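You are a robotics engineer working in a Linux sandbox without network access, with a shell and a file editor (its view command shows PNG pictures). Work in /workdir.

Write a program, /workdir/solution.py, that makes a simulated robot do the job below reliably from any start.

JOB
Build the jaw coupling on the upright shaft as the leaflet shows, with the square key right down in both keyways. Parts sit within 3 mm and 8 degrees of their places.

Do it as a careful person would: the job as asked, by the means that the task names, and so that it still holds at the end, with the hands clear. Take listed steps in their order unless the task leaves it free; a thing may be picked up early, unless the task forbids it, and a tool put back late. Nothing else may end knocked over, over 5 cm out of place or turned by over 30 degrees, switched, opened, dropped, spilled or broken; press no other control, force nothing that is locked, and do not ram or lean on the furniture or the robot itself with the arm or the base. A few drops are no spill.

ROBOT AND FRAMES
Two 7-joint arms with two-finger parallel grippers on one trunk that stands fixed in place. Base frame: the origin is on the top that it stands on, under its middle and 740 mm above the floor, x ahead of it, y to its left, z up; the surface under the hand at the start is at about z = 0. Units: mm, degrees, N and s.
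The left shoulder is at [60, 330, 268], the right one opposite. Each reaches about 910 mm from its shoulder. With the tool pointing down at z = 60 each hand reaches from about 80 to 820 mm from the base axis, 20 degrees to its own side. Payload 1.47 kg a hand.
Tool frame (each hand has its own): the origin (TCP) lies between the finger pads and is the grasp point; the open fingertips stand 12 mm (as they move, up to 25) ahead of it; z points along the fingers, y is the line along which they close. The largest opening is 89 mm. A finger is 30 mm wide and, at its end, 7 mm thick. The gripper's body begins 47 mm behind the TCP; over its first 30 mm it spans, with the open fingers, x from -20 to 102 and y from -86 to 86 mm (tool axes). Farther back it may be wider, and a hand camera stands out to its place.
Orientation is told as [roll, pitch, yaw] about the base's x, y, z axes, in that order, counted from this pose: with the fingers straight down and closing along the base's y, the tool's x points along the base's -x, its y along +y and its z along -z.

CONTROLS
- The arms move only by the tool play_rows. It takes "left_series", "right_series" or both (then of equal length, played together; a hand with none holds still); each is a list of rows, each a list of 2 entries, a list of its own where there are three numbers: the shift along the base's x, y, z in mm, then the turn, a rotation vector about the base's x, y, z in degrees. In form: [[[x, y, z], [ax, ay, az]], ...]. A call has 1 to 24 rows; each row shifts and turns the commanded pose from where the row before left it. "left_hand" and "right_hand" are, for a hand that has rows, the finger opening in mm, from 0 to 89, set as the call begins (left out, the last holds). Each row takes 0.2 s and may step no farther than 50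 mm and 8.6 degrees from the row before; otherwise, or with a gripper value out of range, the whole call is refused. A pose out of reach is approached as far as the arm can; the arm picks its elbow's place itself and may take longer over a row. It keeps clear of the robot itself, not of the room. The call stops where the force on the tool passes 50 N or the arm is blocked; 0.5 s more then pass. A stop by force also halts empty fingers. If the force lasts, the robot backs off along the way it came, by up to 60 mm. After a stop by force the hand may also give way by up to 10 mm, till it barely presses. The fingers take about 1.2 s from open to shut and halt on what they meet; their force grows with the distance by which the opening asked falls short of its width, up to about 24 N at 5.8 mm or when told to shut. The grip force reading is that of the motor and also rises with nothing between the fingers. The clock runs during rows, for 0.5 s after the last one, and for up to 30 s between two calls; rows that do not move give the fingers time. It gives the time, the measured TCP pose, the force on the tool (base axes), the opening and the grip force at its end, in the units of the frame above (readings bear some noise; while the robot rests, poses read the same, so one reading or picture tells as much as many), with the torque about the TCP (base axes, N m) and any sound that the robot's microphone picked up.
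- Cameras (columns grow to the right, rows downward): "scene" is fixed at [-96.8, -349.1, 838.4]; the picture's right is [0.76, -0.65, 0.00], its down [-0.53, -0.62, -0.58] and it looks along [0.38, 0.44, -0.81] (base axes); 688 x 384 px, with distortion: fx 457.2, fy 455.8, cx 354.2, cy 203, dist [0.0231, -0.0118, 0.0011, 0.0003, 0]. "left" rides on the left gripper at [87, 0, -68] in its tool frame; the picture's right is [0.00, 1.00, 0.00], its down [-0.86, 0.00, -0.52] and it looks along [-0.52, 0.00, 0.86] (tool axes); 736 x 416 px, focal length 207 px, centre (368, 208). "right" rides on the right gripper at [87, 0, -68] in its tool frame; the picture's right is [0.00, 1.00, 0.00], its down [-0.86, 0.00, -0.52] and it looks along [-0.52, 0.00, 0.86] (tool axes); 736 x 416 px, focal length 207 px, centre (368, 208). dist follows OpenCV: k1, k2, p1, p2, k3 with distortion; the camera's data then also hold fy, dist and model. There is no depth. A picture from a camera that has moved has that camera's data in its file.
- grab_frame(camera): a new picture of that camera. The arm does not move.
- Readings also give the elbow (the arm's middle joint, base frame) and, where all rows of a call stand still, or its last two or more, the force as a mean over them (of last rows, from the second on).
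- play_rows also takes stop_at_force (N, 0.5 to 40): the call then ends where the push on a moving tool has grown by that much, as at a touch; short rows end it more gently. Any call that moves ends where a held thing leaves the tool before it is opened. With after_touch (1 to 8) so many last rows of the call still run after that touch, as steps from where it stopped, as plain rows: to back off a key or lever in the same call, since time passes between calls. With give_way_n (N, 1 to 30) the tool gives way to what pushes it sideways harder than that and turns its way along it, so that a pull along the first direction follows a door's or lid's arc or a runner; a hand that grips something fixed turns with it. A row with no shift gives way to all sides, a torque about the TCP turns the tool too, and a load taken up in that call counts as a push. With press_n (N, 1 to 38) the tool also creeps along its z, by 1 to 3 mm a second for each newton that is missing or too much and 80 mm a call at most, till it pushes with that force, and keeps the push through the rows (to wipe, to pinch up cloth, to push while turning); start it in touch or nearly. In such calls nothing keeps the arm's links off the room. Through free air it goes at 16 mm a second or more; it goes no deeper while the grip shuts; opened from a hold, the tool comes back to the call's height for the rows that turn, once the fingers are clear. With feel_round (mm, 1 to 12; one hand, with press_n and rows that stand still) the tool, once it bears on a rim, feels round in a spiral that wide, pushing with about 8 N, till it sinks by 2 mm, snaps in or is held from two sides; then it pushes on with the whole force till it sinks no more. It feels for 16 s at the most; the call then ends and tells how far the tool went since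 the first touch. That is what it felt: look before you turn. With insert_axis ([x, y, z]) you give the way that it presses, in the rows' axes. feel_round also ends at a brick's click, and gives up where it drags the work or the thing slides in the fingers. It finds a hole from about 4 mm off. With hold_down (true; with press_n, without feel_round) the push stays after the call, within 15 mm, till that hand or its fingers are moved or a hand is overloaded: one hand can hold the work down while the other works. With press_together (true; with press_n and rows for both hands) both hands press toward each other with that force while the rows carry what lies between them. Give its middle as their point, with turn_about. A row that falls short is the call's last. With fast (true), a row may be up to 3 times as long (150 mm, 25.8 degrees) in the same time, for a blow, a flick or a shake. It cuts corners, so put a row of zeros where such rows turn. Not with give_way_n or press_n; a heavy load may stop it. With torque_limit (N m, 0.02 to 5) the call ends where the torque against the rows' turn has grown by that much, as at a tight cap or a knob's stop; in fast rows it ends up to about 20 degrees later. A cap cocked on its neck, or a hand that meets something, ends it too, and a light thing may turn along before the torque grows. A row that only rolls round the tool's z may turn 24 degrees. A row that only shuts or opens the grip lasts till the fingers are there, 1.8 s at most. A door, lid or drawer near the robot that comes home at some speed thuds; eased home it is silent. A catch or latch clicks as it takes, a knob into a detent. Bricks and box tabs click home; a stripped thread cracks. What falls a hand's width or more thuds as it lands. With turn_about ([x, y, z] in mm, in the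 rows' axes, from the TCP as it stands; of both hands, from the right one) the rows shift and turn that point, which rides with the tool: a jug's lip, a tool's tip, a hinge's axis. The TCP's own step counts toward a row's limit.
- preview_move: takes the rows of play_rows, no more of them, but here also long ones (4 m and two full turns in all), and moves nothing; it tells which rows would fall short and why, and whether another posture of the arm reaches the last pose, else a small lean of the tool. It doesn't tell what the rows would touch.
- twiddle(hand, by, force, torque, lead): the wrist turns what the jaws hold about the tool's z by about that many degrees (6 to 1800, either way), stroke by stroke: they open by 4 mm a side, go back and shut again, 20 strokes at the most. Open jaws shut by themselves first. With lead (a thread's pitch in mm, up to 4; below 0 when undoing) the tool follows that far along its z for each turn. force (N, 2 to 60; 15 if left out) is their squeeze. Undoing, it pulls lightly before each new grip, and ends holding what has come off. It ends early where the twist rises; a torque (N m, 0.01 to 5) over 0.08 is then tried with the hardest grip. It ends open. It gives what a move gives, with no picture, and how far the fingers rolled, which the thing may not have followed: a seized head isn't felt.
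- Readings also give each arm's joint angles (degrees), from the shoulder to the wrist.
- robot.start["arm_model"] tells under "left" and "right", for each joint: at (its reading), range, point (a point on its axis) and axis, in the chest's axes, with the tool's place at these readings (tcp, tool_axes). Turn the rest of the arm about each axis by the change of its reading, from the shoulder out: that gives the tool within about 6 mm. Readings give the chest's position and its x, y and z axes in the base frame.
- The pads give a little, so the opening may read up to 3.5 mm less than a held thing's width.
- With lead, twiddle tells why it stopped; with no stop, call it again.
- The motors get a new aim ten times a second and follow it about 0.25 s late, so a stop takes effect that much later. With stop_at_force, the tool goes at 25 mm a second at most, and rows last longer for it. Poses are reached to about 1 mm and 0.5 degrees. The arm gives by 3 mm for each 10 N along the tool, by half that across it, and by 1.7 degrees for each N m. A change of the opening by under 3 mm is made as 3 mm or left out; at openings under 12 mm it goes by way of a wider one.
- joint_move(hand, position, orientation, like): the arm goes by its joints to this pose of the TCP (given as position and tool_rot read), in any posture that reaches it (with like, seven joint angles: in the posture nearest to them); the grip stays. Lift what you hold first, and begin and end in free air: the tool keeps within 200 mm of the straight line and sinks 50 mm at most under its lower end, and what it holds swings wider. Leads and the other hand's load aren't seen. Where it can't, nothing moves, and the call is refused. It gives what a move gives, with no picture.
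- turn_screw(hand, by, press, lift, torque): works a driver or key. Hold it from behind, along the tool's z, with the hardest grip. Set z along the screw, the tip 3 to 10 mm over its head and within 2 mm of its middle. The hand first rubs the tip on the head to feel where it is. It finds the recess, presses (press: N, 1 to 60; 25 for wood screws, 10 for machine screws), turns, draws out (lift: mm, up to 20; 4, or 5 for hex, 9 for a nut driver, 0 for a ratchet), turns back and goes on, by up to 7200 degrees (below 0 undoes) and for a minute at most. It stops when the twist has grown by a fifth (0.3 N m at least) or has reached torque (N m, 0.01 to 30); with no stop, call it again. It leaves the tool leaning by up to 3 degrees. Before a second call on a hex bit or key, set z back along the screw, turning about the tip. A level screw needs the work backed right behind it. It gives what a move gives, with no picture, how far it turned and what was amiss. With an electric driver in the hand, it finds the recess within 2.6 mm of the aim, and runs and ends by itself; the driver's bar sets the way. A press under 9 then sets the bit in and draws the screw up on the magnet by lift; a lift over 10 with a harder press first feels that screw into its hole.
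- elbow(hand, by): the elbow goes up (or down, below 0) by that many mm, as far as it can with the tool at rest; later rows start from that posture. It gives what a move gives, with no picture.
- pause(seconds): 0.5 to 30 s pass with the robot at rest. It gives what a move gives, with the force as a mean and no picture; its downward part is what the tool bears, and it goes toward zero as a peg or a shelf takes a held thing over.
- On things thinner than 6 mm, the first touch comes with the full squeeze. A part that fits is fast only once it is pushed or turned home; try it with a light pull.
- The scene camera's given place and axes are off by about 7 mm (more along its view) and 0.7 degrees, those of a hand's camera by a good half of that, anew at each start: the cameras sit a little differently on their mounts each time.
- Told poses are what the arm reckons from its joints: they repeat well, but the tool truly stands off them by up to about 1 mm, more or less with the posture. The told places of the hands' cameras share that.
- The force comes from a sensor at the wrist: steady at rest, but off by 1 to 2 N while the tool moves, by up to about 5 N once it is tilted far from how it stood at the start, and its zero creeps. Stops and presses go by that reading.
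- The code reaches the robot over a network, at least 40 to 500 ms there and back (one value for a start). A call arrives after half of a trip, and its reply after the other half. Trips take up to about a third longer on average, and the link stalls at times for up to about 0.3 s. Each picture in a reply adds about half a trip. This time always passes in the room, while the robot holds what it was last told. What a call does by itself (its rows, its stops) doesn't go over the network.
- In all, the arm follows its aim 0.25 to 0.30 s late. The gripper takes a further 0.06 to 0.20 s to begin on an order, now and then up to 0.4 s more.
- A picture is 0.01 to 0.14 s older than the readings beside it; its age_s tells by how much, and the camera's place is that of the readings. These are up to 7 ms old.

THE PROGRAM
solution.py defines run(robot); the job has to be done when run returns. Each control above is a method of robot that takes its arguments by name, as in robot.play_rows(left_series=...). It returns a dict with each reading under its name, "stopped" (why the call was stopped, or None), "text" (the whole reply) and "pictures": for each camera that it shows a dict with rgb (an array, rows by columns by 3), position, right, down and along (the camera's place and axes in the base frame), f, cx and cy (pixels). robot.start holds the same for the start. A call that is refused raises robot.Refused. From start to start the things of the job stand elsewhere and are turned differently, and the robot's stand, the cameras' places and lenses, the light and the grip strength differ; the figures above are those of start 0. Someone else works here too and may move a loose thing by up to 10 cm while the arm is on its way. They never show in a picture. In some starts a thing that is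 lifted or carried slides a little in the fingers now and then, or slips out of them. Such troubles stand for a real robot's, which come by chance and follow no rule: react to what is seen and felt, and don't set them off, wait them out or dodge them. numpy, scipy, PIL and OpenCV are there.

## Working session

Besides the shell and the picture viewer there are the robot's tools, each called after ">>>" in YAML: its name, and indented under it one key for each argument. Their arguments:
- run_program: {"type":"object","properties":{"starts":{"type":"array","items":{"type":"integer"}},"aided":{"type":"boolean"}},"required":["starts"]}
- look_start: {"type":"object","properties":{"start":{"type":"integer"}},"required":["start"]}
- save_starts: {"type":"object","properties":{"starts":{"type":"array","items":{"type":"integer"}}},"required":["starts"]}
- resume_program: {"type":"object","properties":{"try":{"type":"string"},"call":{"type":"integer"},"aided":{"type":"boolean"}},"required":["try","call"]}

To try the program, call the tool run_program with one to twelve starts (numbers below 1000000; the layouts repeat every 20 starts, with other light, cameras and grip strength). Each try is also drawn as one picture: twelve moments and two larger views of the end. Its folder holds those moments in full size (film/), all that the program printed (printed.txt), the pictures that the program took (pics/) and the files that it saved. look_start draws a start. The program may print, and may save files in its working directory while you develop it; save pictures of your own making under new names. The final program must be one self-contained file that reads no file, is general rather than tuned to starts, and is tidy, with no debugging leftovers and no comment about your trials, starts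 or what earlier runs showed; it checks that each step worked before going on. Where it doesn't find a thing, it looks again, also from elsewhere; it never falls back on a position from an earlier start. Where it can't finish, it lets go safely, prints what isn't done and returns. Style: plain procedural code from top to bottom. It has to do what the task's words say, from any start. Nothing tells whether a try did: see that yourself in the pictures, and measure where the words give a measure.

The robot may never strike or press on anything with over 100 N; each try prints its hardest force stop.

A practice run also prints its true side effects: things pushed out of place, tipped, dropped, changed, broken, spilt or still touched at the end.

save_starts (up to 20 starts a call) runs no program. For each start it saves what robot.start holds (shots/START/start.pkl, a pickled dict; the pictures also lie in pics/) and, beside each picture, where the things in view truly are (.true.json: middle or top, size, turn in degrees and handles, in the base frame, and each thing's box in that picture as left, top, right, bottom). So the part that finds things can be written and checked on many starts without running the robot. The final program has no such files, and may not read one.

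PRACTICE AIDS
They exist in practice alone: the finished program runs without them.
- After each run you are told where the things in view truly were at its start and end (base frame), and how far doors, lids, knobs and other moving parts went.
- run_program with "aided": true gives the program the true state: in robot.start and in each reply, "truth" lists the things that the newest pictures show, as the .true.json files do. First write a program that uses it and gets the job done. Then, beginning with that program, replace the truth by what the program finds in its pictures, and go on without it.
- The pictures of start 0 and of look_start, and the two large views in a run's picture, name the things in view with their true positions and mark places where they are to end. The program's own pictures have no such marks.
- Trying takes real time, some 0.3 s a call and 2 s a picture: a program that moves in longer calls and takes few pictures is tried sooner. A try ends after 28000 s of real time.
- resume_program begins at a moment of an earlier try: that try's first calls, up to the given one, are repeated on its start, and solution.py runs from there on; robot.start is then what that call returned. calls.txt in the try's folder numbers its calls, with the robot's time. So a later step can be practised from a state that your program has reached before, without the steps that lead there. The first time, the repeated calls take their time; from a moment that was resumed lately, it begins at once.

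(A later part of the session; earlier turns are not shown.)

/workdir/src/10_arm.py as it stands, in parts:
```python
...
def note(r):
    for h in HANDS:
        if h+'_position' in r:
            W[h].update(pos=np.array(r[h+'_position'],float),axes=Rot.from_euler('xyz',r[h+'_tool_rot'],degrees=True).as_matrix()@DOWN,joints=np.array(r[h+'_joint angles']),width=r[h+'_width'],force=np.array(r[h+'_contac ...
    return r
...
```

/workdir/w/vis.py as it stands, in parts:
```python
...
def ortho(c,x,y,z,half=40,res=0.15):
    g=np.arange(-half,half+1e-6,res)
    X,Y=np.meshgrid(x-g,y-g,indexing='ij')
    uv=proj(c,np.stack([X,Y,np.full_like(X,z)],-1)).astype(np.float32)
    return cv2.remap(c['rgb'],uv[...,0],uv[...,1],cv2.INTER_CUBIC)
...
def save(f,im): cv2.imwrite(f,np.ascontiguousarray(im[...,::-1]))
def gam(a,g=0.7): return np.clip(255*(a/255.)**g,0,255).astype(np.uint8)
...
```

View /workdir/w/a.png

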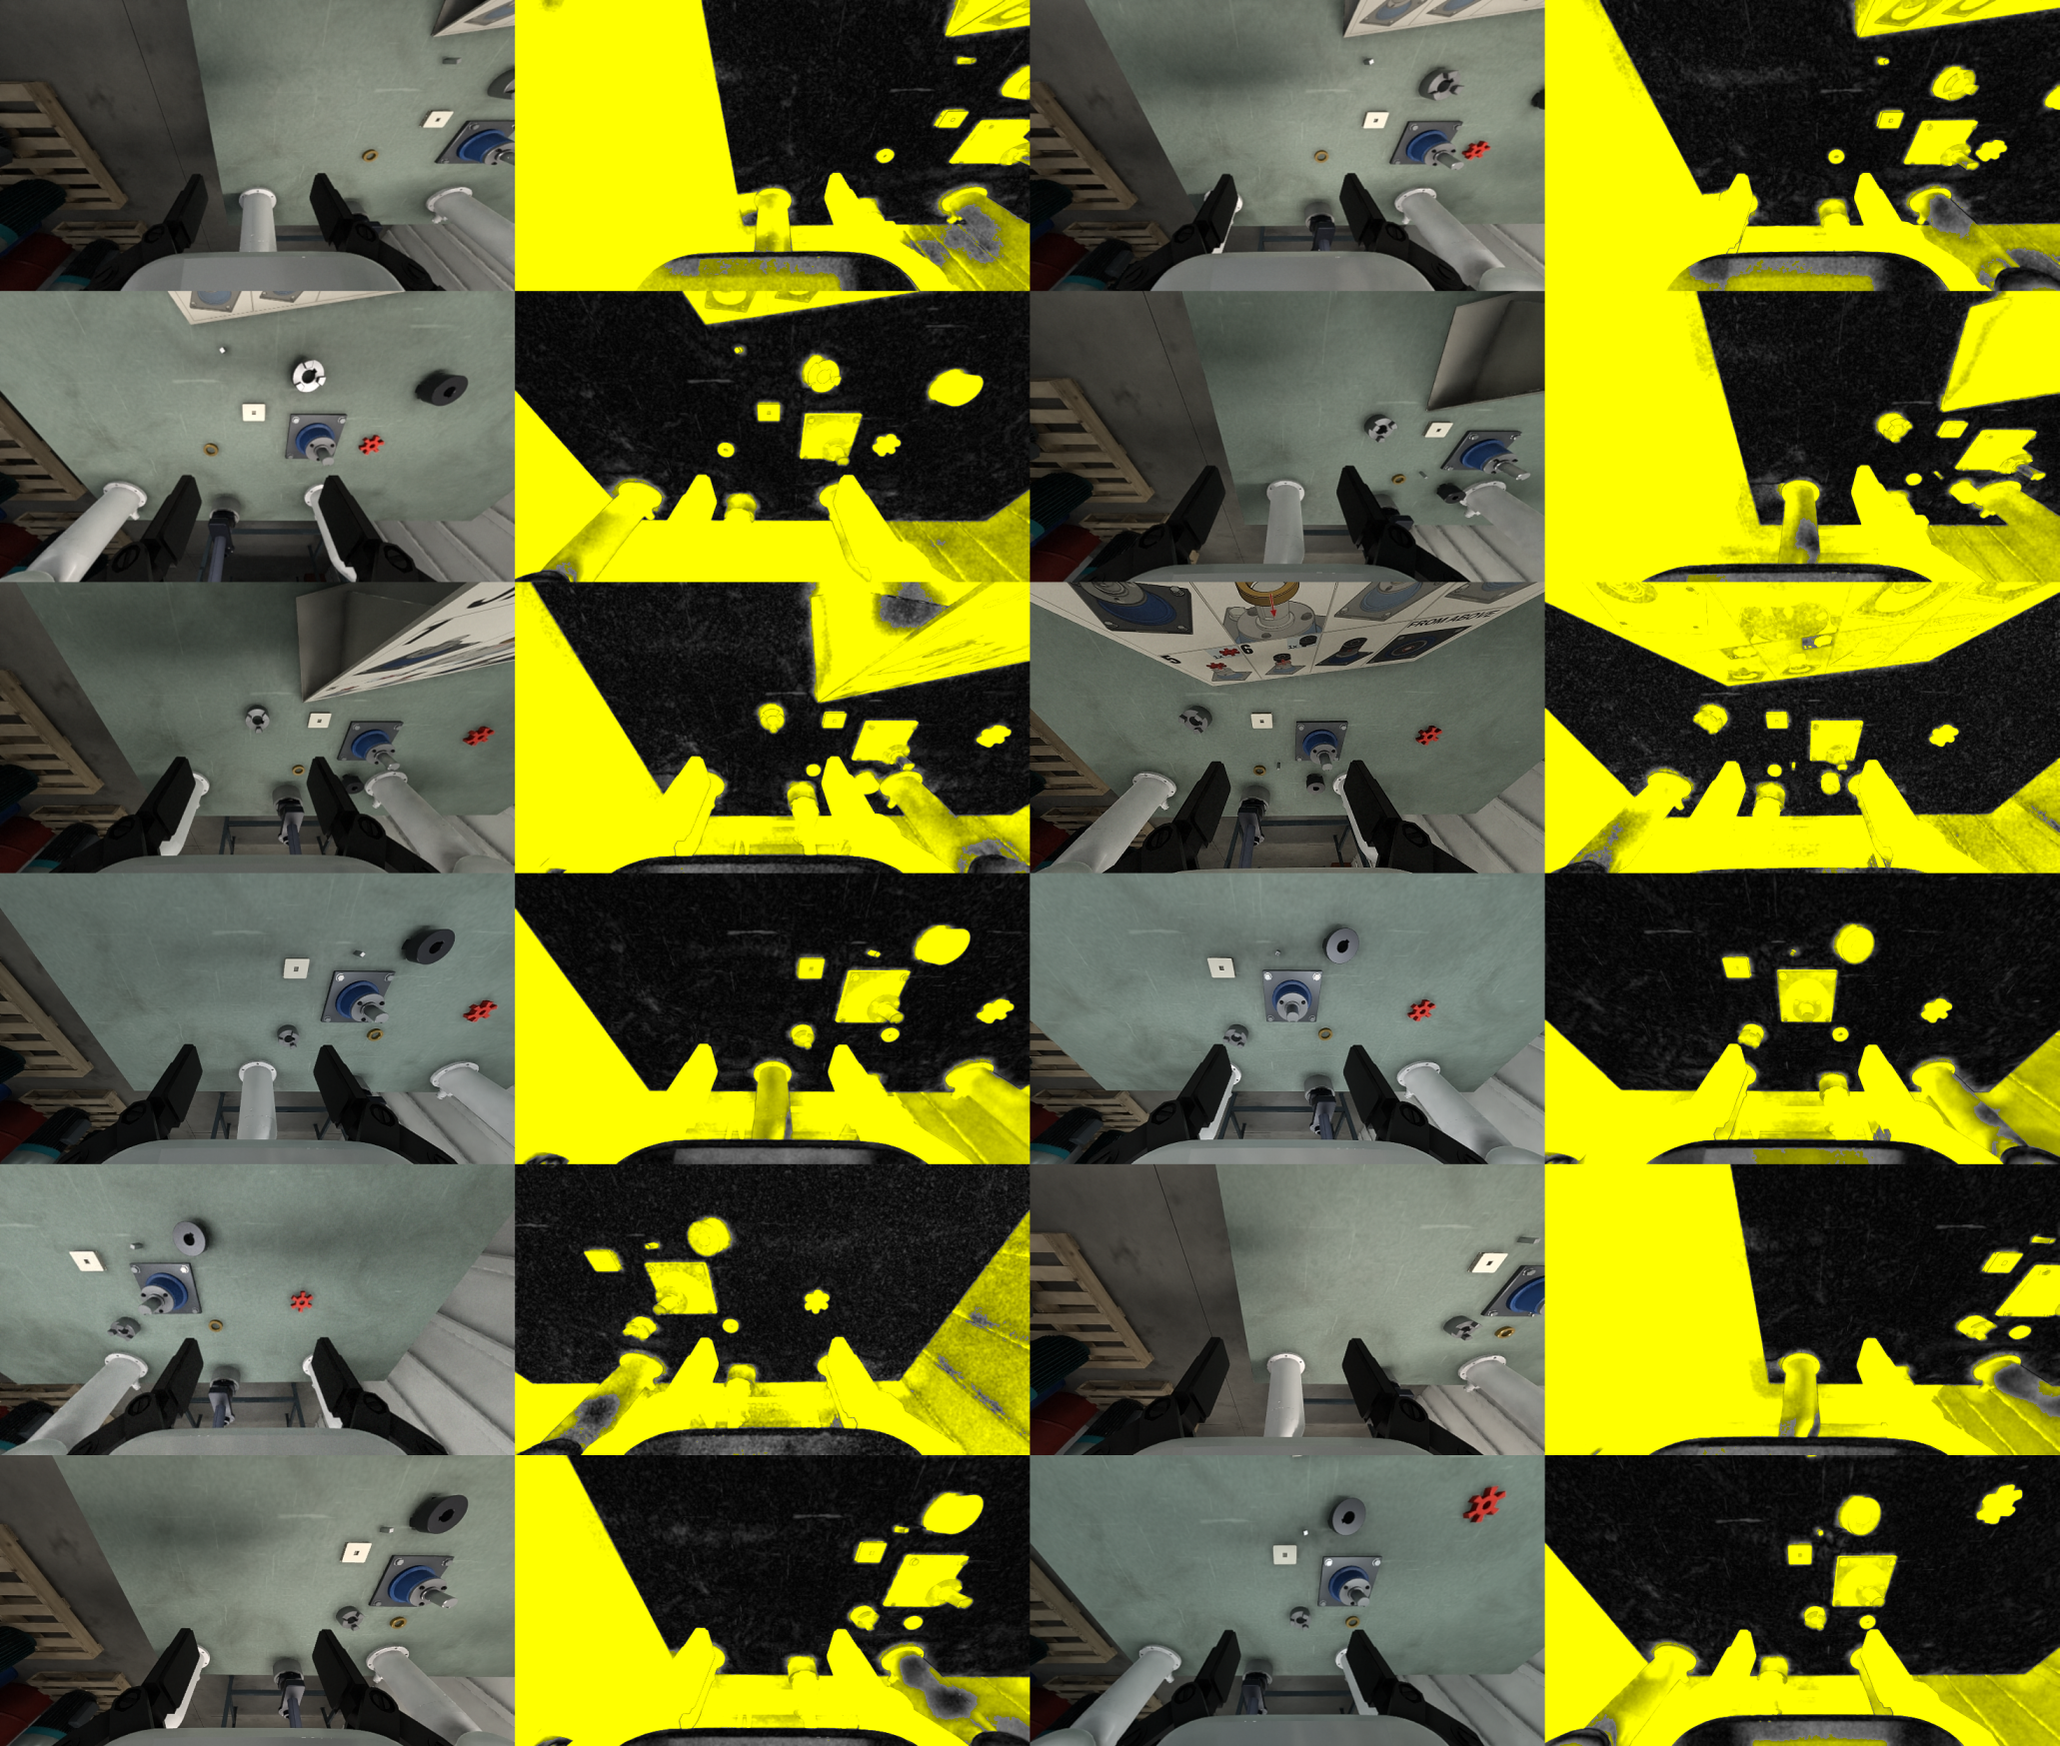

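```bash
cd /workdir && mkdir -p src && mv src/10_arm.py w/old_arm.py && cat > src/00_head.py <<'E'
"""Builds the jaw coupling on the upright shaft: spacer, grey hub, key, spider, black hub.

A pose is a pair (position, axes) in the base frame; lengths are mm, angles degrees.
Each part has its origin under its middle and its x axis toward its keyway.
"""
import cv2
import numpy as np
from scipy.spatial.transform import Rotation

HANDS = ('left', 'right')
UP = np.array([0.0, 0.0, 1.0])
FINGERS_DOWN = np.diag([-1.0, 1.0, -1.0])

W = {}  # what is known of the robot and the table in this run


# ---------------------------------------------------------------- geometry

def wrap(angle, period=360.0):
    return (angle + period / 2) % period - period / 2


def turn(vector):
    return Rotation.from_rotvec(vector, degrees=True).as_matrix()


def turn_between(axes, goal):
    return Rotation.from_matrix(goal @ axes.T).as_rotvec(degrees=True)


def spin(yaw):
    return turn(UP * yaw)


def yaw_of(axes):
    return np.degrees(np.arctan2(axes[1, 0] - axes[0, 1], axes[0, 0] + axes[1, 1]))


def lean_of(axes):
    return np.degrees(np.arccos(np.clip(axes[2, 2], -1, 1)))


def upright(x, y, z=0.0, yaw=0.0):
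    return np.array([x, y, z], float), spin(yaw)


def compose(a, b):
    return a[0] + a[1] @ b[0], a[1] @ b[1]


def invert(pose):
    return -pose[1].T @ pose[0], pose[1].T


def shifted(pose, by):
    return pose[0] + by, pose[1]


def apart(a, b):
    return np.hypot(a[0] - b[0], a[1] - b[1])


E
cat > src/10_shapes.py <<'E'
# ---------------------------------------------------------------- shapes

def arc(radius, first, last):
    angles = np.radians(np.linspace(first, last, int(abs(last - first) / 5) + 2))
    return radius * np.c_[np.cos(angles), np.sin(angles)]


def circle(radius):
    return arc(radius, 0, 360)[:-1]


def keyed(radius, half_width, reach):
    angle = np.degrees(np.arcsin(half_width / radius))
    return np.vstack([arc(radius, angle, 360 - angle), [[reach, -half_width], [reach, half_width]]])


def box(x, y):
    return np.array([[x, y], [-x, y], [-x, -y], [x, -y]], float)


def turned(outline, yaw):
    return np.asarray(outline, float) @ spin(yaw)[:2, :2].T


def prism(outline, bottom, top, hole=None, edges='top'):
    """An upright solid; edges names those that show in a picture (top, foot, sides)."""
    return dict(outline=outline, hole=hole, bottom=bottom, top=top, edges=edges)


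def shape(*prisms):
    """Points along the edges of some prisms, their directions, and a relief that tells what hides them."""
    relief = np.full((640, 640), -99, np.float32)
    points, tangents = [], []
    for solid in prisms:
        loops = [loop for loop in (solid['outline'], solid['hole']) if loop is not None]
        inside = np.zeros(relief.shape, np.uint8)
        cv2.fillPoly(inside, [np.round((loop * 4 + 320) * 16).astype(np.int32) for loop in loops], 1, shift=4)
        relief[(inside > 0) & (relief < solid['top'])] = solid['top']
        for loop in loops:
            steps = np.roll(loop, -1, 0) - loop
            marks = np.r_[0, np.cumsum(np.linalg.norm(steps, axis=1))]
            steps /= np.diff(marks)[:, None]
            sharp = np.sum(steps * np.roll(steps, 1, 0), 1) < 0.9
            corners = np.r_[marks[:-1][sharp], marks[:-1][sharp] + marks[-1], -9]
            along = np.arange(0.5, marks[-1], 1.0 if marks[-1] < 200 or sharp.sum() > 4 else 2.0)
            along = along[np.abs(along[:, None] - corners).min(1) > 0.9]
            side = np.searchsorted(marks, along) - 1
            flat = loop[side] + steps[side] * (along - marks[side])[:, None]
            for name, z in (('top', solid['top']), ('foot', solid['bottom'])):
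                if name in solid['edges']:
                    points.append(np.c_[flat, np.full(len(flat), z)])
                    tangents.append(np.c_[steps[side], np.zeros(len(flat))])
            if 'sides' in solid['edges']:
                heights = np.arange(solid['bottom'] + 1.5, solid['top'] - 1, 1.5)
                points += [[[x, y, z] for x, y in loop[sharp] for z in heights]]
                tangents += [np.tile(UP, (sharp.sum() * len(heights), 1))]
    return dict(points=np.vstack(points), tangents=np.vstack(tangents),
                relief=cv2.erode(relief, np.ones((3, 3), np.uint8)))


JAW = np.vstack([arc(29, -18, 18), arc(17, 18, -18)[[0, -1]]])
LOBE = [[15.8, -2.9], [27.9, -5.4], [27.9, 5.4], [15.8, 2.9]]
ROUND_BASE = [prism(circle(47), 12, 17), prism(circle(40), 0, 28, edges=''), prism(circle(36), 0, 44, edges=''),
              prism(circle(33), 50, 57), prism(circle(15.5), 57, 63)]
BOLTS = [prism(turned(circle(4.2) + [26, 0], yaw), 57, 60) for yaw in (0, 120, 240)]
SHAPES = {
    'round base': shape(*ROUND_BASE, prism(circle(10.8), 63, 99)),
    'base': shape(*ROUND_BASE, *BOLTS, prism(box(65, 65), 0, 12), prism(keyed(10.8, 4.7, 7.0), 63, 99)),
    'spacer': shape(prism(circle(19), 0, 10, circle(12.5), 'top foot')),
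    'grey hub': shape(prism(circle(29), 0, 25, keyed(12.4, 4.4, 16.3), 'top foot'),
                      *[prism(turned(JAW, yaw), 25, 38) for yaw in (60, 180, 300)]),
    'key': shape(prism(box(4, 4), 0, 25, edges='top foot sides')),
    'lying key': shape(prism(box(12.5, 4), 0, 8, edges='top foot sides')),
    'spider': shape(prism(np.vstack([turned(LOBE, yaw) for yaw in range(30, 360, 60)]), 0, 13, circle(7))),
    'black hub': shape(prism(circle(29), 13, 38, keyed(9.8, 3.2, 12.9), 'top foot')),
}


E
cat > src/20_vision.py <<'E'
# ---------------------------------------------------------------- pictures

def prepare(picture, hand, tool, width):
    """A hand camera's picture with the images that the searches below work on."""
    left, _, right = np.linalg.svd(np.array([picture['right'], picture['down'], picture['along']], float))
    rgb = picture['rgb'].astype(np.float32)
    return dict(hand=hand, tool=tool, width=width, rgb=rgb, f=picture['f'], axes=left @ right,
                position=np.array(picture['position'], float), centre=np.array([picture['cx'], picture['cy']]) - 0.5,
                smooth=cv2.GaussianBlur(16 * np.sqrt(rgb + 4), (0, 0), 0.6))


def camera(pic, mount=None):
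    """The camera's place and axes (as rows), corrected by how it sits on its mount."""
    mount = W[pic['hand']]['mount'] if mount is None else mount
    return pic['position'] + mount[:3] @ pic['axes'], turn(mount[3:]) @ pic['axes']


def project(pic, points, mount=None):
    eye, axes = camera(pic, mount)
    local = (points - eye) @ axes.T
    return local[..., :2] / np.maximum(local[..., 2:], 1.0) * pic['f'] + pic['centre']


def sample(image, pixels, how=cv2.INTER_LINEAR):
    pixels = np.clip(pixels, -9, 9999).astype(np.float32)
    return cv2.remap(image, pixels[..., 0], pixels[..., 1], how, borderMode=cv2.BORDER_REPLICATE)


def fingertip(width):
    """How far the fingertips stand ahead of the TCP at this opening."""
    return np.interp(width, [0, 8, 20, 38, 58, 70, 89], [24, 24.6, 25, 24.2, 21.3, 18.6, 12])


def in_view(pic, points):
    """Which points lie in the picture and not behind the gripper."""
    pixels = project(pic, points)
    free = (pixels > 4).all(-1) & (pixels < np.array(pic['rgb'].shape[1::-1]) - [5, 60]).all(-1)
    origin, axes = pic['tool']
    eye = (camera(pic)[0] - origin) @ axes
    rays = (points - origin) @ axes - eye
    for x in (17, 8, 0, -8, -17):
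        share = (x - eye[0]) / np.minimum(rays[..., 0], -1e-6)
        out = np.abs(eye[1] + rays[..., 1] * share) - pic['width'] / 2
        z = eye[2] + rays[..., 2] * share
        free &= (share > 1) | (z > fingertip(pic['width']) + 2.5) | (out < -2.5) | (out > 28 + np.maximum(0, -z))
    return free


def visible_edges(pic, name, pose):
    """The shape's edge points that the picture can show, their pixels and their directions there."""
    model = SHAPES[name]
    points = model['points']
    rays = (camera(pic)[0] - pose[0]) @ pose[1] - points
    rays /= np.linalg.norm(rays, axis=1)[:, None]
    path = points[:, None] + rays[:, None] * np.r_[np.arange(0.8, 10, 0.8), np.arange(10, 100, 2.5)][:, None]
    clear = (sample(model['relief'], path[..., :2] * 4 + 320, cv2.INTER_NEAREST) < path[..., 2] + 0.05).all(1)
    world = points @ pose[1].T + pose[0]
    keep = clear & in_view(pic, world)
    pixels = project(pic, world[keep])
    along = project(pic, world[keep] + 0.1 * model['tangents'][keep] @ pose[1].T) - pixels
    return points[keep], pixels, along / (np.linalg.norm(along, axis=1)[:, None] + 1e-9)


def edge_field(pic, blur):
    """Edge directions as doubled angles, of length near 1 on any clear edge."""
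    if ('field', blur) not in pic:
        gx, gy = (cv2.Sobel(pic['smooth'], cv2.CV_32F, *order) / 8 for order in ((1, 0), (0, 1)))
        xx, xy, yy = ((a * b).sum(2) for a, b in ((gx, gx), (gx, gy), (gy, gy)))
        field = np.dstack([yy - xx, -2 * xy]) / (xx + yy + 40)[..., None]
        pic['field', blur] = cv2.GaussianBlur(field, (0, 0), blur)
    return pic['field', blur]


def scan(name, pics, pose, reach=0.0, yaws=(0.0,), blur=1.0):
    """The best match (0 to 1) of the shape's edges among shifts and turns of a pose, and that pose."""
    steps = np.linspace(-reach, reach, 2 * int(reach / 1.2) + 1)
    shifts = np.array([[x, y, 0] for x in steps for y in steps])
    best = (-1.0, pose)
    for yaw in yaws:
        trial = (pose[0], pose[1] @ spin(yaw))
        total, count = np.zeros(len(shifts)), 10
        for pic in pics:
            points, _, along = visible_edges(pic, name, trial)
            if len(points):
                pixels = project(pic, (points @ trial[1].T + trial[0])[None] + shifts[:, None])
                doubled = np.c_[along[:, 0] ** 2 - along[:, 1] ** 2, 2 * along[:, 0] * along[:, 1]]
                total += np.einsum('spc,pc->s', sample(edge_field(pic, blur), pixels), doubled)
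                count += len(points)
        if total.max() / count > best[0]:
            best = (total.max() / count, shifted(trial, shifts[total.argmax()]))
    return best


def nearest_edges(pic, pixels, along, reach):
    """For each pixel the strongest edge within reach across it: its place, its normal and a weight."""
    normals = np.c_[-along[:, 1], along[:, 0]]
    offsets = np.arange(-reach - 1, reach + 1.01, 0.25)
    lines = pixels[:, None] + normals[:, None] * offsets[:, None]
    profile = sum(sample(pic['smooth'], lines + k * along[:, None], cv2.INTER_CUBIC) for k in (-1, 0, 1)) / 3
    slope = np.linalg.norm(profile[:, 4:] - profile[:, :-4], axis=2)
    before, at, after, offsets = slope[:, :-2], slope[:, 1:-1], slope[:, 2:], offsets[3:-3]
    merit = np.where((at >= before) & (at > after), at * np.exp(-0.5 * (offsets / reach) ** 2), 0)
    pick = np.arange(len(pixels)), merit.argmax(1)
    fine = 0.125 * (before - after)[pick] / np.minimum((before - 2 * at + after)[pick], -1e-6)
    found = pixels + normals * np.clip(offsets[pick[1]] + fine, -reach, reach)[:, None]
    return found, normals, np.clip((at[pick] - 3) / 15, 0, 1) * (merit[pick] > 0)


ON_TABLE = (20, 20, 0.01, 0.01, 0.01, 20)


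def fit(name, pics, pose, slack=ON_TABLE, reaches=(3, 2, 1.5, 1.5), calibrate=False):
    """Refines a pose on the pictures' edges. slack tells how far each shift and turn may be off.
    With calibrate, the mount of the pictures' camera is refined too."""
    state = W[pics[0]['hand']]
    pivot = SHAPES[name]['points'].mean(0)
    spread = np.r_[slack, [5, 5, 5, 1, 1, 1] * calibrate]
    x = np.r_[np.zeros(6), state['mount'][:6 * calibrate]]

    def moved(x):
        axes = turn(x[3:6]) @ pose[1]
        return pose[0] + x[:3] + (pose[1] - axes) @ pivot, axes

    def misses(x):
        position, axes = moved(x)
        parts = [weights * np.sum((project(pic, points @ axes.T + position, x[6:] if calibrate else None) - found)
                                  * normals, 1) for pic, points, found, normals, weights in matches]
        return np.concatenate(parts + [x / spread])

    for reach in reaches:
        matches = []
        for pic in pics:
            points, pixels, along = visible_edges(pic, name, moved(x))
            if len(points):
                matches.append((pic, points, *nearest_edges(pic, pixels, along, reach)))
        miss = misses(x)
        jacobian = np.array([(misses(x + 1e-4 * unit) - miss) / 1e-4 for unit in np.eye(len(x))]).T
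        step = np.zeros(len(x))
        for _ in range(5):
            trust = 1 / (1 + (4 * (miss + jacobian @ step) / reach) ** 2)
            trust[-len(x):] = 1
            step = -np.linalg.solve(jacobian.T @ (jacobian * trust[:, None]), jacobian.T @ (trust * miss))
        x = x + step
        if calibrate:
            state['mount'] = x[6:]
    return moved(x)


def colours(pic):
    """Per pixel, from 0 to 1: not bare table, red, brass, blue, black."""
    if 'colours' not in pic:
        log = np.log(cv2.GaussianBlur(pic['rgb'], (0, 0), 0.7) + 5)
        look = np.dstack([cv2.GaussianBlur(log[..., [0, 2]] - log[..., [1]], (0, 0), 0.8), log.mean(2)])
        ground = grid(0)[10:260:4, 80:500:4].reshape(-1, 3)
        seen = sample(look, project(pic, ground[in_view(pic, ground)])[None])[0]
        table = np.median(seen, 0)
        for near in (0.12, 0.08, 0.06, 0.06):
            table = np.median(seen[np.linalg.norm((seen - table)[:, :2], axis=1) < near], 0)
        bare = (np.linalg.norm((look - table)[..., :2], axis=2) < 0.07) & (np.abs(look - table)[..., 2] < 0.7)
        for _ in range(2):
            sums = np.dstack([look * bare[..., None], bare]).astype(np.float32)
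            sums = cv2.blur(cv2.blur(sums, (31, 31)), (31, 31))
            local = (sums[..., :3] + 0.02 * table) / (sums[..., 3:] + 0.02)
            unlike = np.linalg.norm((look - local) / [0.065, 0.065, 0.27], axis=2)
            bare &= unlike < 0.8
        red, blue, light = np.moveaxis(look - table, 2, 0)
        masks = [np.clip(2 * unlike - 1, 0, 1), (red > 0.6) & (blue > -0.3), (red > 0.2) & (blue < -0.4),
                 (red < -0.15) & (blue > 0.35), (light < -0.45) & (blue - red > -0.05) & (blue - red < 0.25)]
        pic['colours'] = np.dstack(masks).astype(np.float32)
    return pic['colours']


CELL = 2.0
CORNER = np.array([-20.0, -720.0])


def grid(z):
    x, y = np.meshgrid(CORNER[0] + CELL * np.arange(380), CORNER[1] + CELL * np.arange(620), indexing='ij')
    return np.dstack([x, y, np.full(x.shape, z)])


def level(pics, z):
    """The colours of a level plane, as a mean over the pictures; 1 for 'not bare' where none shows it."""
    points = grid(z)
    total, weights = np.zeros(points.shape[:2] + (5,)), np.full(points.shape[:2], 1e-3)
    total[..., 0] = weights
    for pic in pics:
        weight = in_view(pic, points) * (300 / np.linalg.norm(points - camera(pic)[0], axis=2)) ** 2
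        pixels = project(pic, points)
        total += weight[..., None] * np.dstack([sample(colours(pic)[..., k], pixels) for k in range(5)])
        weights += weight
    return (total / weights[..., None]).astype(np.float32)


E
cat > w/t1.py <<'E'
import sys,glob,pickle,time; sys.path.insert(0,'w')
from vis import grid as mosaic, save, gam
for f in ('00_head','10_shapes','20_vision'): exec(open(f'src/{f}.py').read())
np.set_printoptions(precision=2,suppress=True,linewidth=200,legacy='1.25')
def load(n):
    D=pickle.load(open(f'runs/008_start{n}/sv.pkl','rb'))
    for h in HANDS: W[h]=dict(mount=np.zeros(6))
    for k in ('start','survey','cal'): D[k]=[prepare(c,c['hand'],c['tool'],c['width']) for c in D[k]]
    return D
def overlay(pic,name,pose,r=70,k=4,dots=True):
    pts,uv,_=visible_edges(pic,name,pose)
    u,v=np.round(project(pic,pose[0]+pose[1]@SHAPES[name]['points'].mean(0))).astype(int)
    im=gam(cv2.warpAffine(pic['rgb'].astype(np.uint8),np.array([[k,0,k*(r-u)],[0,k,k*(r-v)]],float),(2*r*k,2*r*k),flags=cv2.INTER_CUBIC))
    if dots:
      for a,b in (uv-[u-r,v-r])*k: cv2.circle(im,(int(a*16),int(b*16)),12,(255,255,0),-1,cv2.LINE_AA,4)
    return im
STARTS=(41,43,45,47,48,51,54,55,56,57)
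if __name__=='__main__':
  M={}
  for n in STARTS:
    D=load(n);t=time.time()
    L=level(D['survey'],25)
    b=cv2.GaussianBlur(L[...,3],(0,0),12);i=np.unravel_index(b.argmax(),b.shape);p=grid(0)[i]
    print(n,D['shaft'],p,b.max(),round(time.time()-t,1))
    for h in HANDS:
        if n==47 and h=='left': M[n,h]=(np.zeros(6),None); continue
        pics=[c for c in D['cal'] if c['hand']==h];t=time.time()
        s,pose=scan('round base',pics[:1],upright(*p),14,blur=1.5)
        pose=fit('round base',pics,pose,(20,20,.01,.01,.01,.01),(10,8,6,4,3,2),True)
        s,pose=scan('base',pics,pose,0,np.arange(0,360,3.),1.5)
        pose=fit('base',pics,pose,ON_TABLE,(4,3,2,1.5,1.5),True)
        print('  ',h,pose[0],round(yaw_of(pose[1]),2),W[h]['mount'],'%.2f'%s,np.array([scan('base',pics,pose,0,[y])[0] for y in (0,90,180,270)]),round(time.time()-t,1))
        M[n,h]=(W[h]['mount'],pose)
  pickle.dump(M,open('w/mounts.pkl','wb'))
E
python3 w/t1.py
```

```text
41 (285.0, -250.0) [ 296. -234.    0.] 0.42886725 0.9
   left [ 283.96 -250.29   -0.  ] -179.65 [-4.52  4.26 -5.28 -0.09  0.12  0.2 ] 0.53 [0.62 0.53 0.53 0.53] 1.2
   right [ 297.43 -245.83    0.  ] -167.55 [-3.18  6.44  5.83 -2.38 -1.42  0.27] 0.11 [0.12 0.11 0.11 0.11] 1.3
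43 (285.0, -50.0) [302. -32.   0.] 0.33474177 0.9
   left [286.36 -50.13  -0.  ] -179.87 [ 5.01  2.23 -5.41 -0.48 -0.42  0.01] 0.51 [0.6  0.51 0.51 0.51] 1.2
   right [295.37 -33.86   0.  ] 165.84 [-3.11  0.95  7.75 -0.92 -0.45 -1.66] 0.09 [0.1  0.09 0.09 0.09] 1.2
45 (285.0, -250.0) [ 294. -232.    0.] 0.44100845 0.9
   left [ 284.17 -250.87   -0.  ] -179.79 [ -1.6    0.88 -13.64  -0.16  -0.31  -0.12] 0.52 [0.61 0.52 0.53 0.53] 1.2
   right [ 301.62 -242.85   -0.  ] -17.24 [ 1.63 -2.28 -4.19  0.73  0.74 -0.96] 0.10 [0.11 0.1  0.1  0.1 ] 1.2
47 (235.0, -200.0) [ 250. -182.    0.] 0.46852028 0.9
   right [ 234.38 -200.53    0.  ] -179.93 [-0.38 -0.56  0.52 -0.04 -0.39 -0.44] 0.52 [0.62 0.54 0.54 0.54] 1.2
48 (335.0, 0.0) [356.   4.   0.] 0.34612054 0.9
   left [334.05  -0.23  -0.  ] -179.93 [ 2.94  4.74 -0.08 -0.17  0.18  0.13] 0.55 [0.65 0.56 0.56 0.56] 1.2
   right [345.2   12.83  -0.  ] -14.63 [-8.96  4.41  1.06 -1.46 -2.76  0.33] 0.11 [0.11 0.1  0.11 0.1 ] 1.2
51 (335.0, 100.0) [354. 100.   0.] 0.4248889 0.9
   left [334.44 100.69  -0.  ] 179.82 [-0.32  3.98 -1.75  0.01  0.09  0.25] 0.54 [0.63 0.55 0.56 0.55] 1.2
   right [334.79 100.24  -0.  ] -179.77 [-0.09  2.19 -4.8  -0.05 -0.21 -0.13] 0.53 [0.62 0.53 0.53 0.53] 1.2
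54 (335.0, -100.0) [354. -98.   0.] 0.45576653 0.8
   left [335.72 -99.21   0.  ] 179.83 [ 2.27  5.57  7.73 -0.22  0.33 -0.01] 0.28 [0.6  0.5  0.5  0.51] 1.2
   right [346.84 -86.98  -0.  ] 167.78 [-1.33  4.71  0.26 -0.7  -0.7   0.21] 0.09 [0.09 0.09 0.09 0.09] 1.2
55 (335.0, -250.0) [ 342. -238.    0.] 0.3933471 0.8
   left [ 335.57 -250.19   -0.  ] -179.7 [ 0.27  3.79 -0.26 -0.46 -0.31  0.7 ] 0.54 [0.63 0.54 0.54 0.54] 1.2
   right [ 334.64 -249.85   -0.  ] -179.74 [-5.09  1.83 -8.66 -0.64  0.   -0.2 ] 0.53 [0.62 0.54 0.54 0.55] 1.2
56 (285, 0) [354.   2.   0.] 0.3794421 0.9
   left [334.75   0.19  -0.  ] -179.52 [ 1.93  3.99 -2.48  0.04 -0.41  1.11] 0.54 [0.63 0.54 0.54 0.54] 1.2
   right [335.64  -0.77  -0.  ] 179.78 [ 0.35  1.84 -3.8  -0.44  0.28 -0.33] 0.54 [0.64 0.55 0.55 0.55] 1.2
57 (335.0, 0.0) [358.   4.   0.] 0.40438622 0.9
   left [353.3   -8.34  -0.  ] -159.27 [ 7.61  2.01 -5.58  0.43  0.93  3.2 ] 0.09 [0.1 0.1 0.1 0.1] 1.3
   right [349.93  18.58  -0.  ] -11.48 [-0.94  1.24 -2.95  0.04 -0.25  0.56] 0.07 [0.08 0.07 0.08 0.07] 1.2
```

```bash
cd /workdir && sed -i 's/\[5, 5, 5, 1, 1, 1\] \* calibrate/[5, 5, 10, 1, 1, 1] * calibrate/' src/20_vision.py && python3 - <<'E'
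s=open('w/t1.py').read()
s=s.replace("    print(n,D['shaft'],p,b.max(),round(time.time()-t,1))","    s,pose=scan('round base',D['survey'],upright(*p),32,blur=2.0);p=pose[0]\n    print(n,D['shaft'],p,b.max(),round(s,2),round(time.time()-t,1))")
open('w/t1.py','w').write(s)
E
python3 w/t1.py
```

```text
41 (285.0, -250.0) [ 278.77 -248.77    0.  ] 0.42886725 0.29 1.8
   left [ 283.95 -250.29   -0.  ] -179.65 [-4.52  4.25 -5.29 -0.09  0.12  0.2 ] 0.53 [0.62 0.53 0.53 0.53] 1.6
   right [ 284.48 -250.67   -0.  ] -179.73 [ -0.14  -0.06 -14.13  -0.79  -0.13   0.22] 0.54 [0.64 0.56 0.56 0.57] 1.6
43 (285.0, -50.0) [283.54 -46.77   0.  ] 0.33474177 0.29 1.6
   left [286.36 -50.13  -0.  ] -179.87 [ 5.01  2.22 -5.41 -0.48 -0.43  0.02] 0.51 [0.6  0.51 0.51 0.51] 1.7
   right [284.51 -50.67   0.  ] 179.7 [ 0.8  -1.64  5.03 -0.2   0.42 -1.  ] 0.52 [0.62 0.53 0.53 0.53] 1.7
45 (285.0, -250.0) [ 282.92 -252.92    0.  ] 0.44100845 0.3 1.5
   left [ 284.17 -250.87   -0.  ] -179.78 [ -1.61   0.86 -13.66  -0.15  -0.32  -0.12] 0.52 [0.61 0.52 0.53 0.53] 1.7
   right [ 284.76 -250.45    0.  ] 179.94 [-2.03 -2.38  3.79 -0.42  0.04 -0.09] 0.54 [0.63 0.55 0.55 0.55] 1.7
47 (235.0, -200.0) [ 234.   -196.77    0.  ] 0.46852028 0.35 1.5
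   right [ 234.38 -200.53    0.  ] -179.93 [-0.38 -0.56  0.51 -0.04 -0.39 -0.44] 0.52 [0.62 0.54 0.54 0.54] 1.5
48 (335.0, 0.0) [337.54   0.31   0.  ] 0.34612054 0.34 1.4
   left [334.05  -0.23  -0.  ] -179.93 [ 2.94  4.74 -0.08 -0.17  0.18  0.13] 0.55 [0.65 0.56 0.56 0.56] 1.7
   right [334.06  -0.28  -0.  ] 179.76 [  0.49   1.76 -16.27  -0.27   0.    -0.32] 0.52 [0.61 0.52 0.53 0.53] 1.6
51 (335.0, 100.0) [336.77 100.     0.  ] 0.4248889 0.41 1.4
   left [334.45 100.69  -0.  ] 179.82 [-0.33  3.98 -1.76  0.01  0.09  0.25] 0.54 [0.63 0.55 0.56 0.55] 1.6
   right [334.8  100.24  -0.  ] -179.76 [-0.1   2.17 -4.81 -0.04 -0.22 -0.12] 0.53 [0.62 0.53 0.53 0.53] 1.7
54 (335.0, -100.0) [ 338.   -102.92    0.  ] 0.45576653 0.3 1.5
   left [335.75 -99.19  -0.  ] 179.82 [ 2.36  5.59  7.72 -0.23  0.36  0.02] 0.27 [0.6  0.5  0.5  0.51] 1.6
   right [ 334.51 -100.03   -0.  ] -179.82 [  2.74   1.61 -11.74  -0.18  -0.27  -0.18] 0.51 [0.61 0.53 0.53 0.53] 1.5
55 (335.0, -250.0) [ 332.15 -254.      0.  ] 0.3933471 0.37 1.5
   left [ 335.57 -250.19   -0.  ] -179.7 [ 0.28  3.79 -0.25 -0.46 -0.31  0.7 ] 0.54 [0.63 0.54 0.54 0.54] 1.5
   right [ 334.64 -249.85   -0.  ] -179.74 [-5.08  1.83 -8.67 -0.64  0.   -0.2 ] 0.53 [0.62 0.54 0.54 0.55] 1.4
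56 (285, 0) [334.31  -0.46   0.  ] 0.3794421 0.4 1.7
   left [334.75   0.19  -0.  ] -179.52 [ 1.93  3.99 -2.48  0.04 -0.41  1.12] 0.54 [0.63 0.54 0.54 0.54] 1.5
   right [335.65  -0.77  -0.  ] 179.78 [ 0.34  1.84 -3.8  -0.45  0.28 -0.32] 0.54 [0.64 0.55 0.55 0.55] 1.5
57 (335.0, 0.0) [338.31   5.23   0.  ] 0.40438622 0.43 1.4
   left [335.93   0.75  -0.  ] 179.94 [ 2.58  1.62 -6.38  0.04  0.32  0.08] 0.53 [0.62 0.53 0.54 0.53] 1.6
   right [334.27   0.19  -0.  ] -179.98 [ 1.22  4.42  2.57  0.14 -0.26 -0.24] 0.40 [0.63 0.55 0.55 0.55] 1.6
```

```bash
cd /workdir && cat > w/t2.py <<'E'
exec(open('w/t1.py').read().split("if __name__")[0])
M=pickle.load(open('w/mounts.pkl','rb'))
ims=[]
for n in map(int,sys.argv[1:]):
    D=load(n)
    for h in HANDS: W[h]['mount']=M[n,h][0]
    pics=D['survey']+D['start']
    for z in (4,20):
        L=level(pics,z)
        im=np.dstack([L[...,0]**3]*3)*0.6+0.4*np.dstack([L[...,1]+L[...,2]-L[...,4],L[...,2]-L[...,1]-L[...,4],L[...,3]-L[...,1]-L[...,2]])
        ims.append(np.clip(im[::-1,::-1]*255,0,255).astype(np.uint8))
save('w/a.png',mosaic(ims,2))
E
python3 w/t2.py 41 47 56 57
```

```text
(no output)
```

View /workdir/w/a.png

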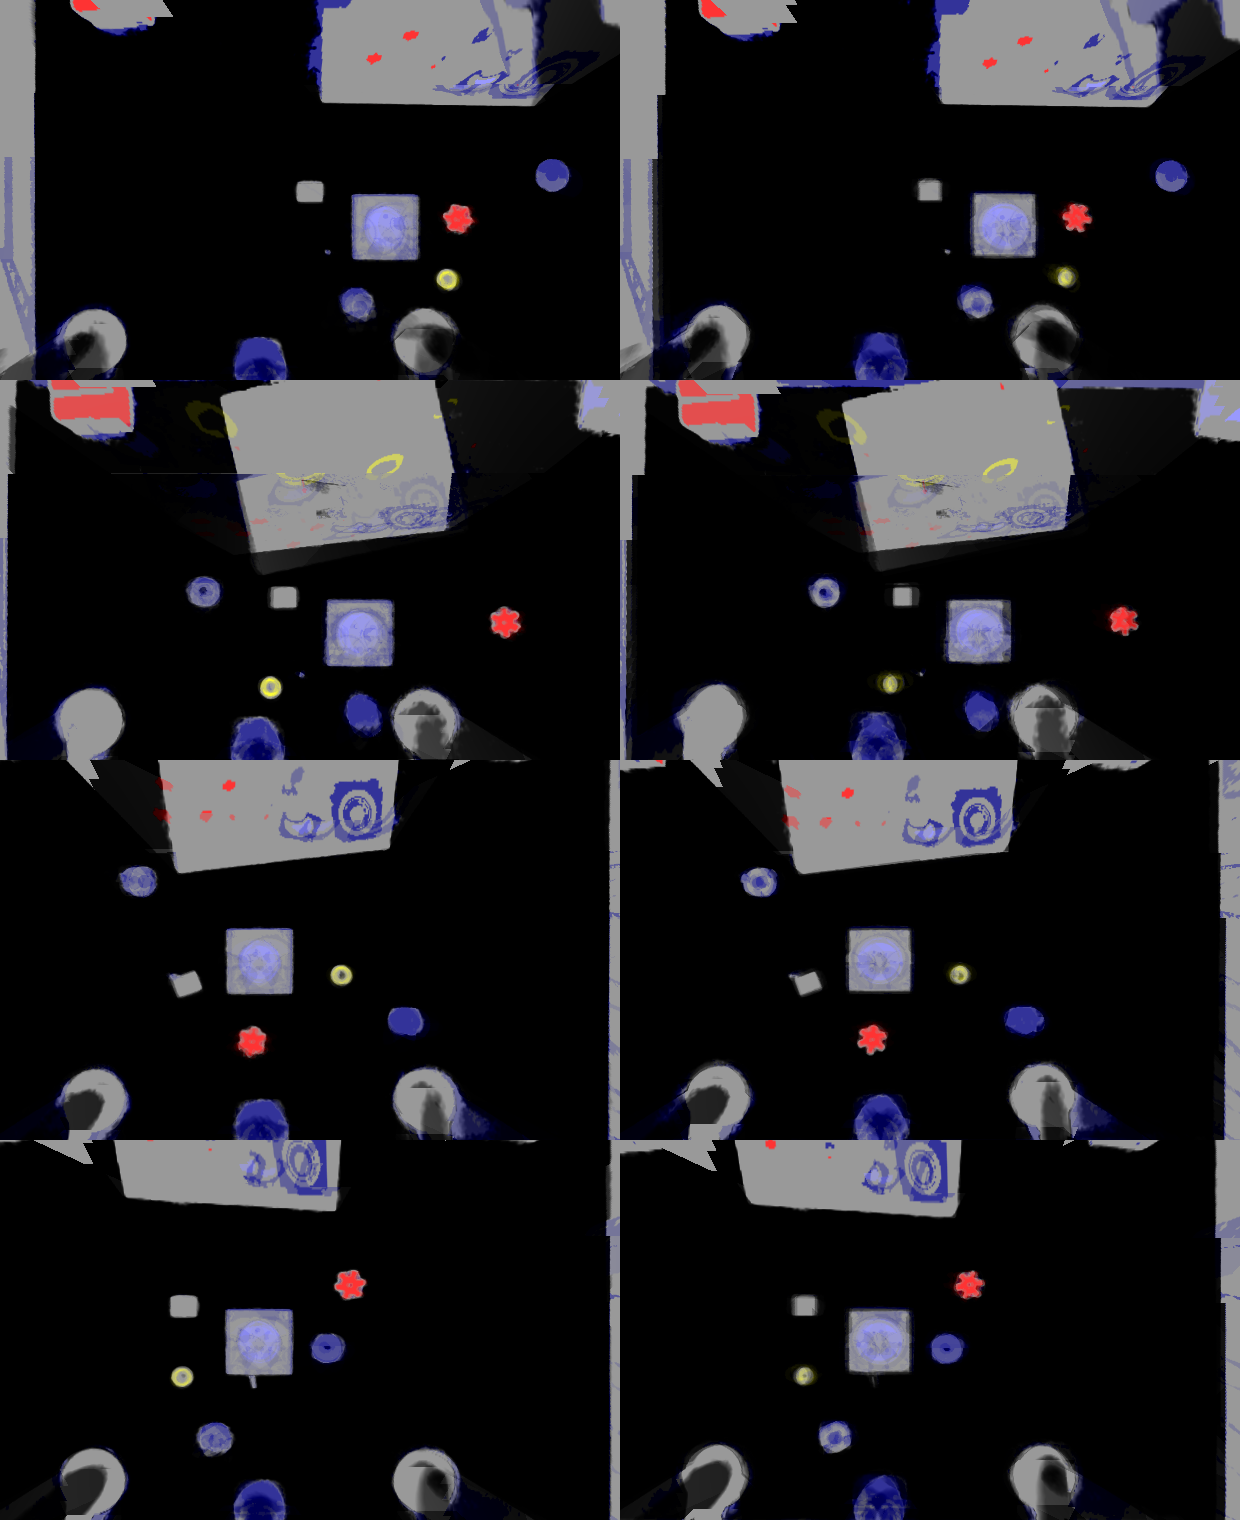

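```bash
cd /workdir && ls runs/008_start47 && python3 - <<'E'
import pickle,sys
sys.path.insert(0,'w')
from vis import *
D=pickle.load(open('runs/008_start47/sv.pkl','rb'));T=pickle.load(open('w/truth0.pkl','rb'))
print(D['truth']['leaflet'],T[7]['leaflet'],sep='\n')
ims=[]
for c in D['start']+D['survey']:
    ims.append(cv2.resize(gam(ortho(c,450,-120,0,260,1.0)),(400,400)))
save('w/a.png',grid(ims,5))
for i in range(20): print(i,T[i]['leaflet']['centre'][:2],T[i]['leaflet']['yaw'],end=' | ')
E
```

```text
calls.txt
film
film.png
pics
printed.txt
solution.py
sv.pkl
{'name': 'leaflet', 'centre': [510.0, -149.0, 133.0], 'size': [420.0, 193.0, 265.0], 'yaw': -83.0, 'tilt': 0, 'foot_top_z': [0.0, 265.0]}
{'name': 'leaflet', 'centre': [489.0, -187.0, 133.0], 'size': [420.0, 193.0, 265.0], 'yaw': -78.0, 'tilt': 0, 'foot_top_z': [0.0, 265.0], 'box': [421, 115, 736, 302]}
0 [656.0, 44.0] -95.0 | 1 [624.0, -336.0] -91.0 | 2 [621.0, -128.0] -87.0 | 3 [581.0, -21.0] -97.0 | 4 [637.0, 57.0] -96.0 | 5 [635.0, -190.0] -83.0 | 6 [643.0, -43.0] -89.0 | 7 [489.0, -187.0] -78.0 | 8 [656.0, -68.0] -84.0 | 9 [687.0, 90.0] -99.0 | 10 [643.0, 137.0] -95.0 | 11 [707.0, 87.0] -87.0 | 12 [651.0, -201.0] -103.0 | 13 [680.0, -78.0] -97.0 | 14 [693.0, -198.0] -84.0 | 15 [685.0, -310.0] -82.0 | 16 [629.0, -36.0] -83.0 | 17 [706.0, 50.0] -94.0 | 18 [656.0, -68.0] -84.0 | 19 [614.0, -93.0] -87.0 | 
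```

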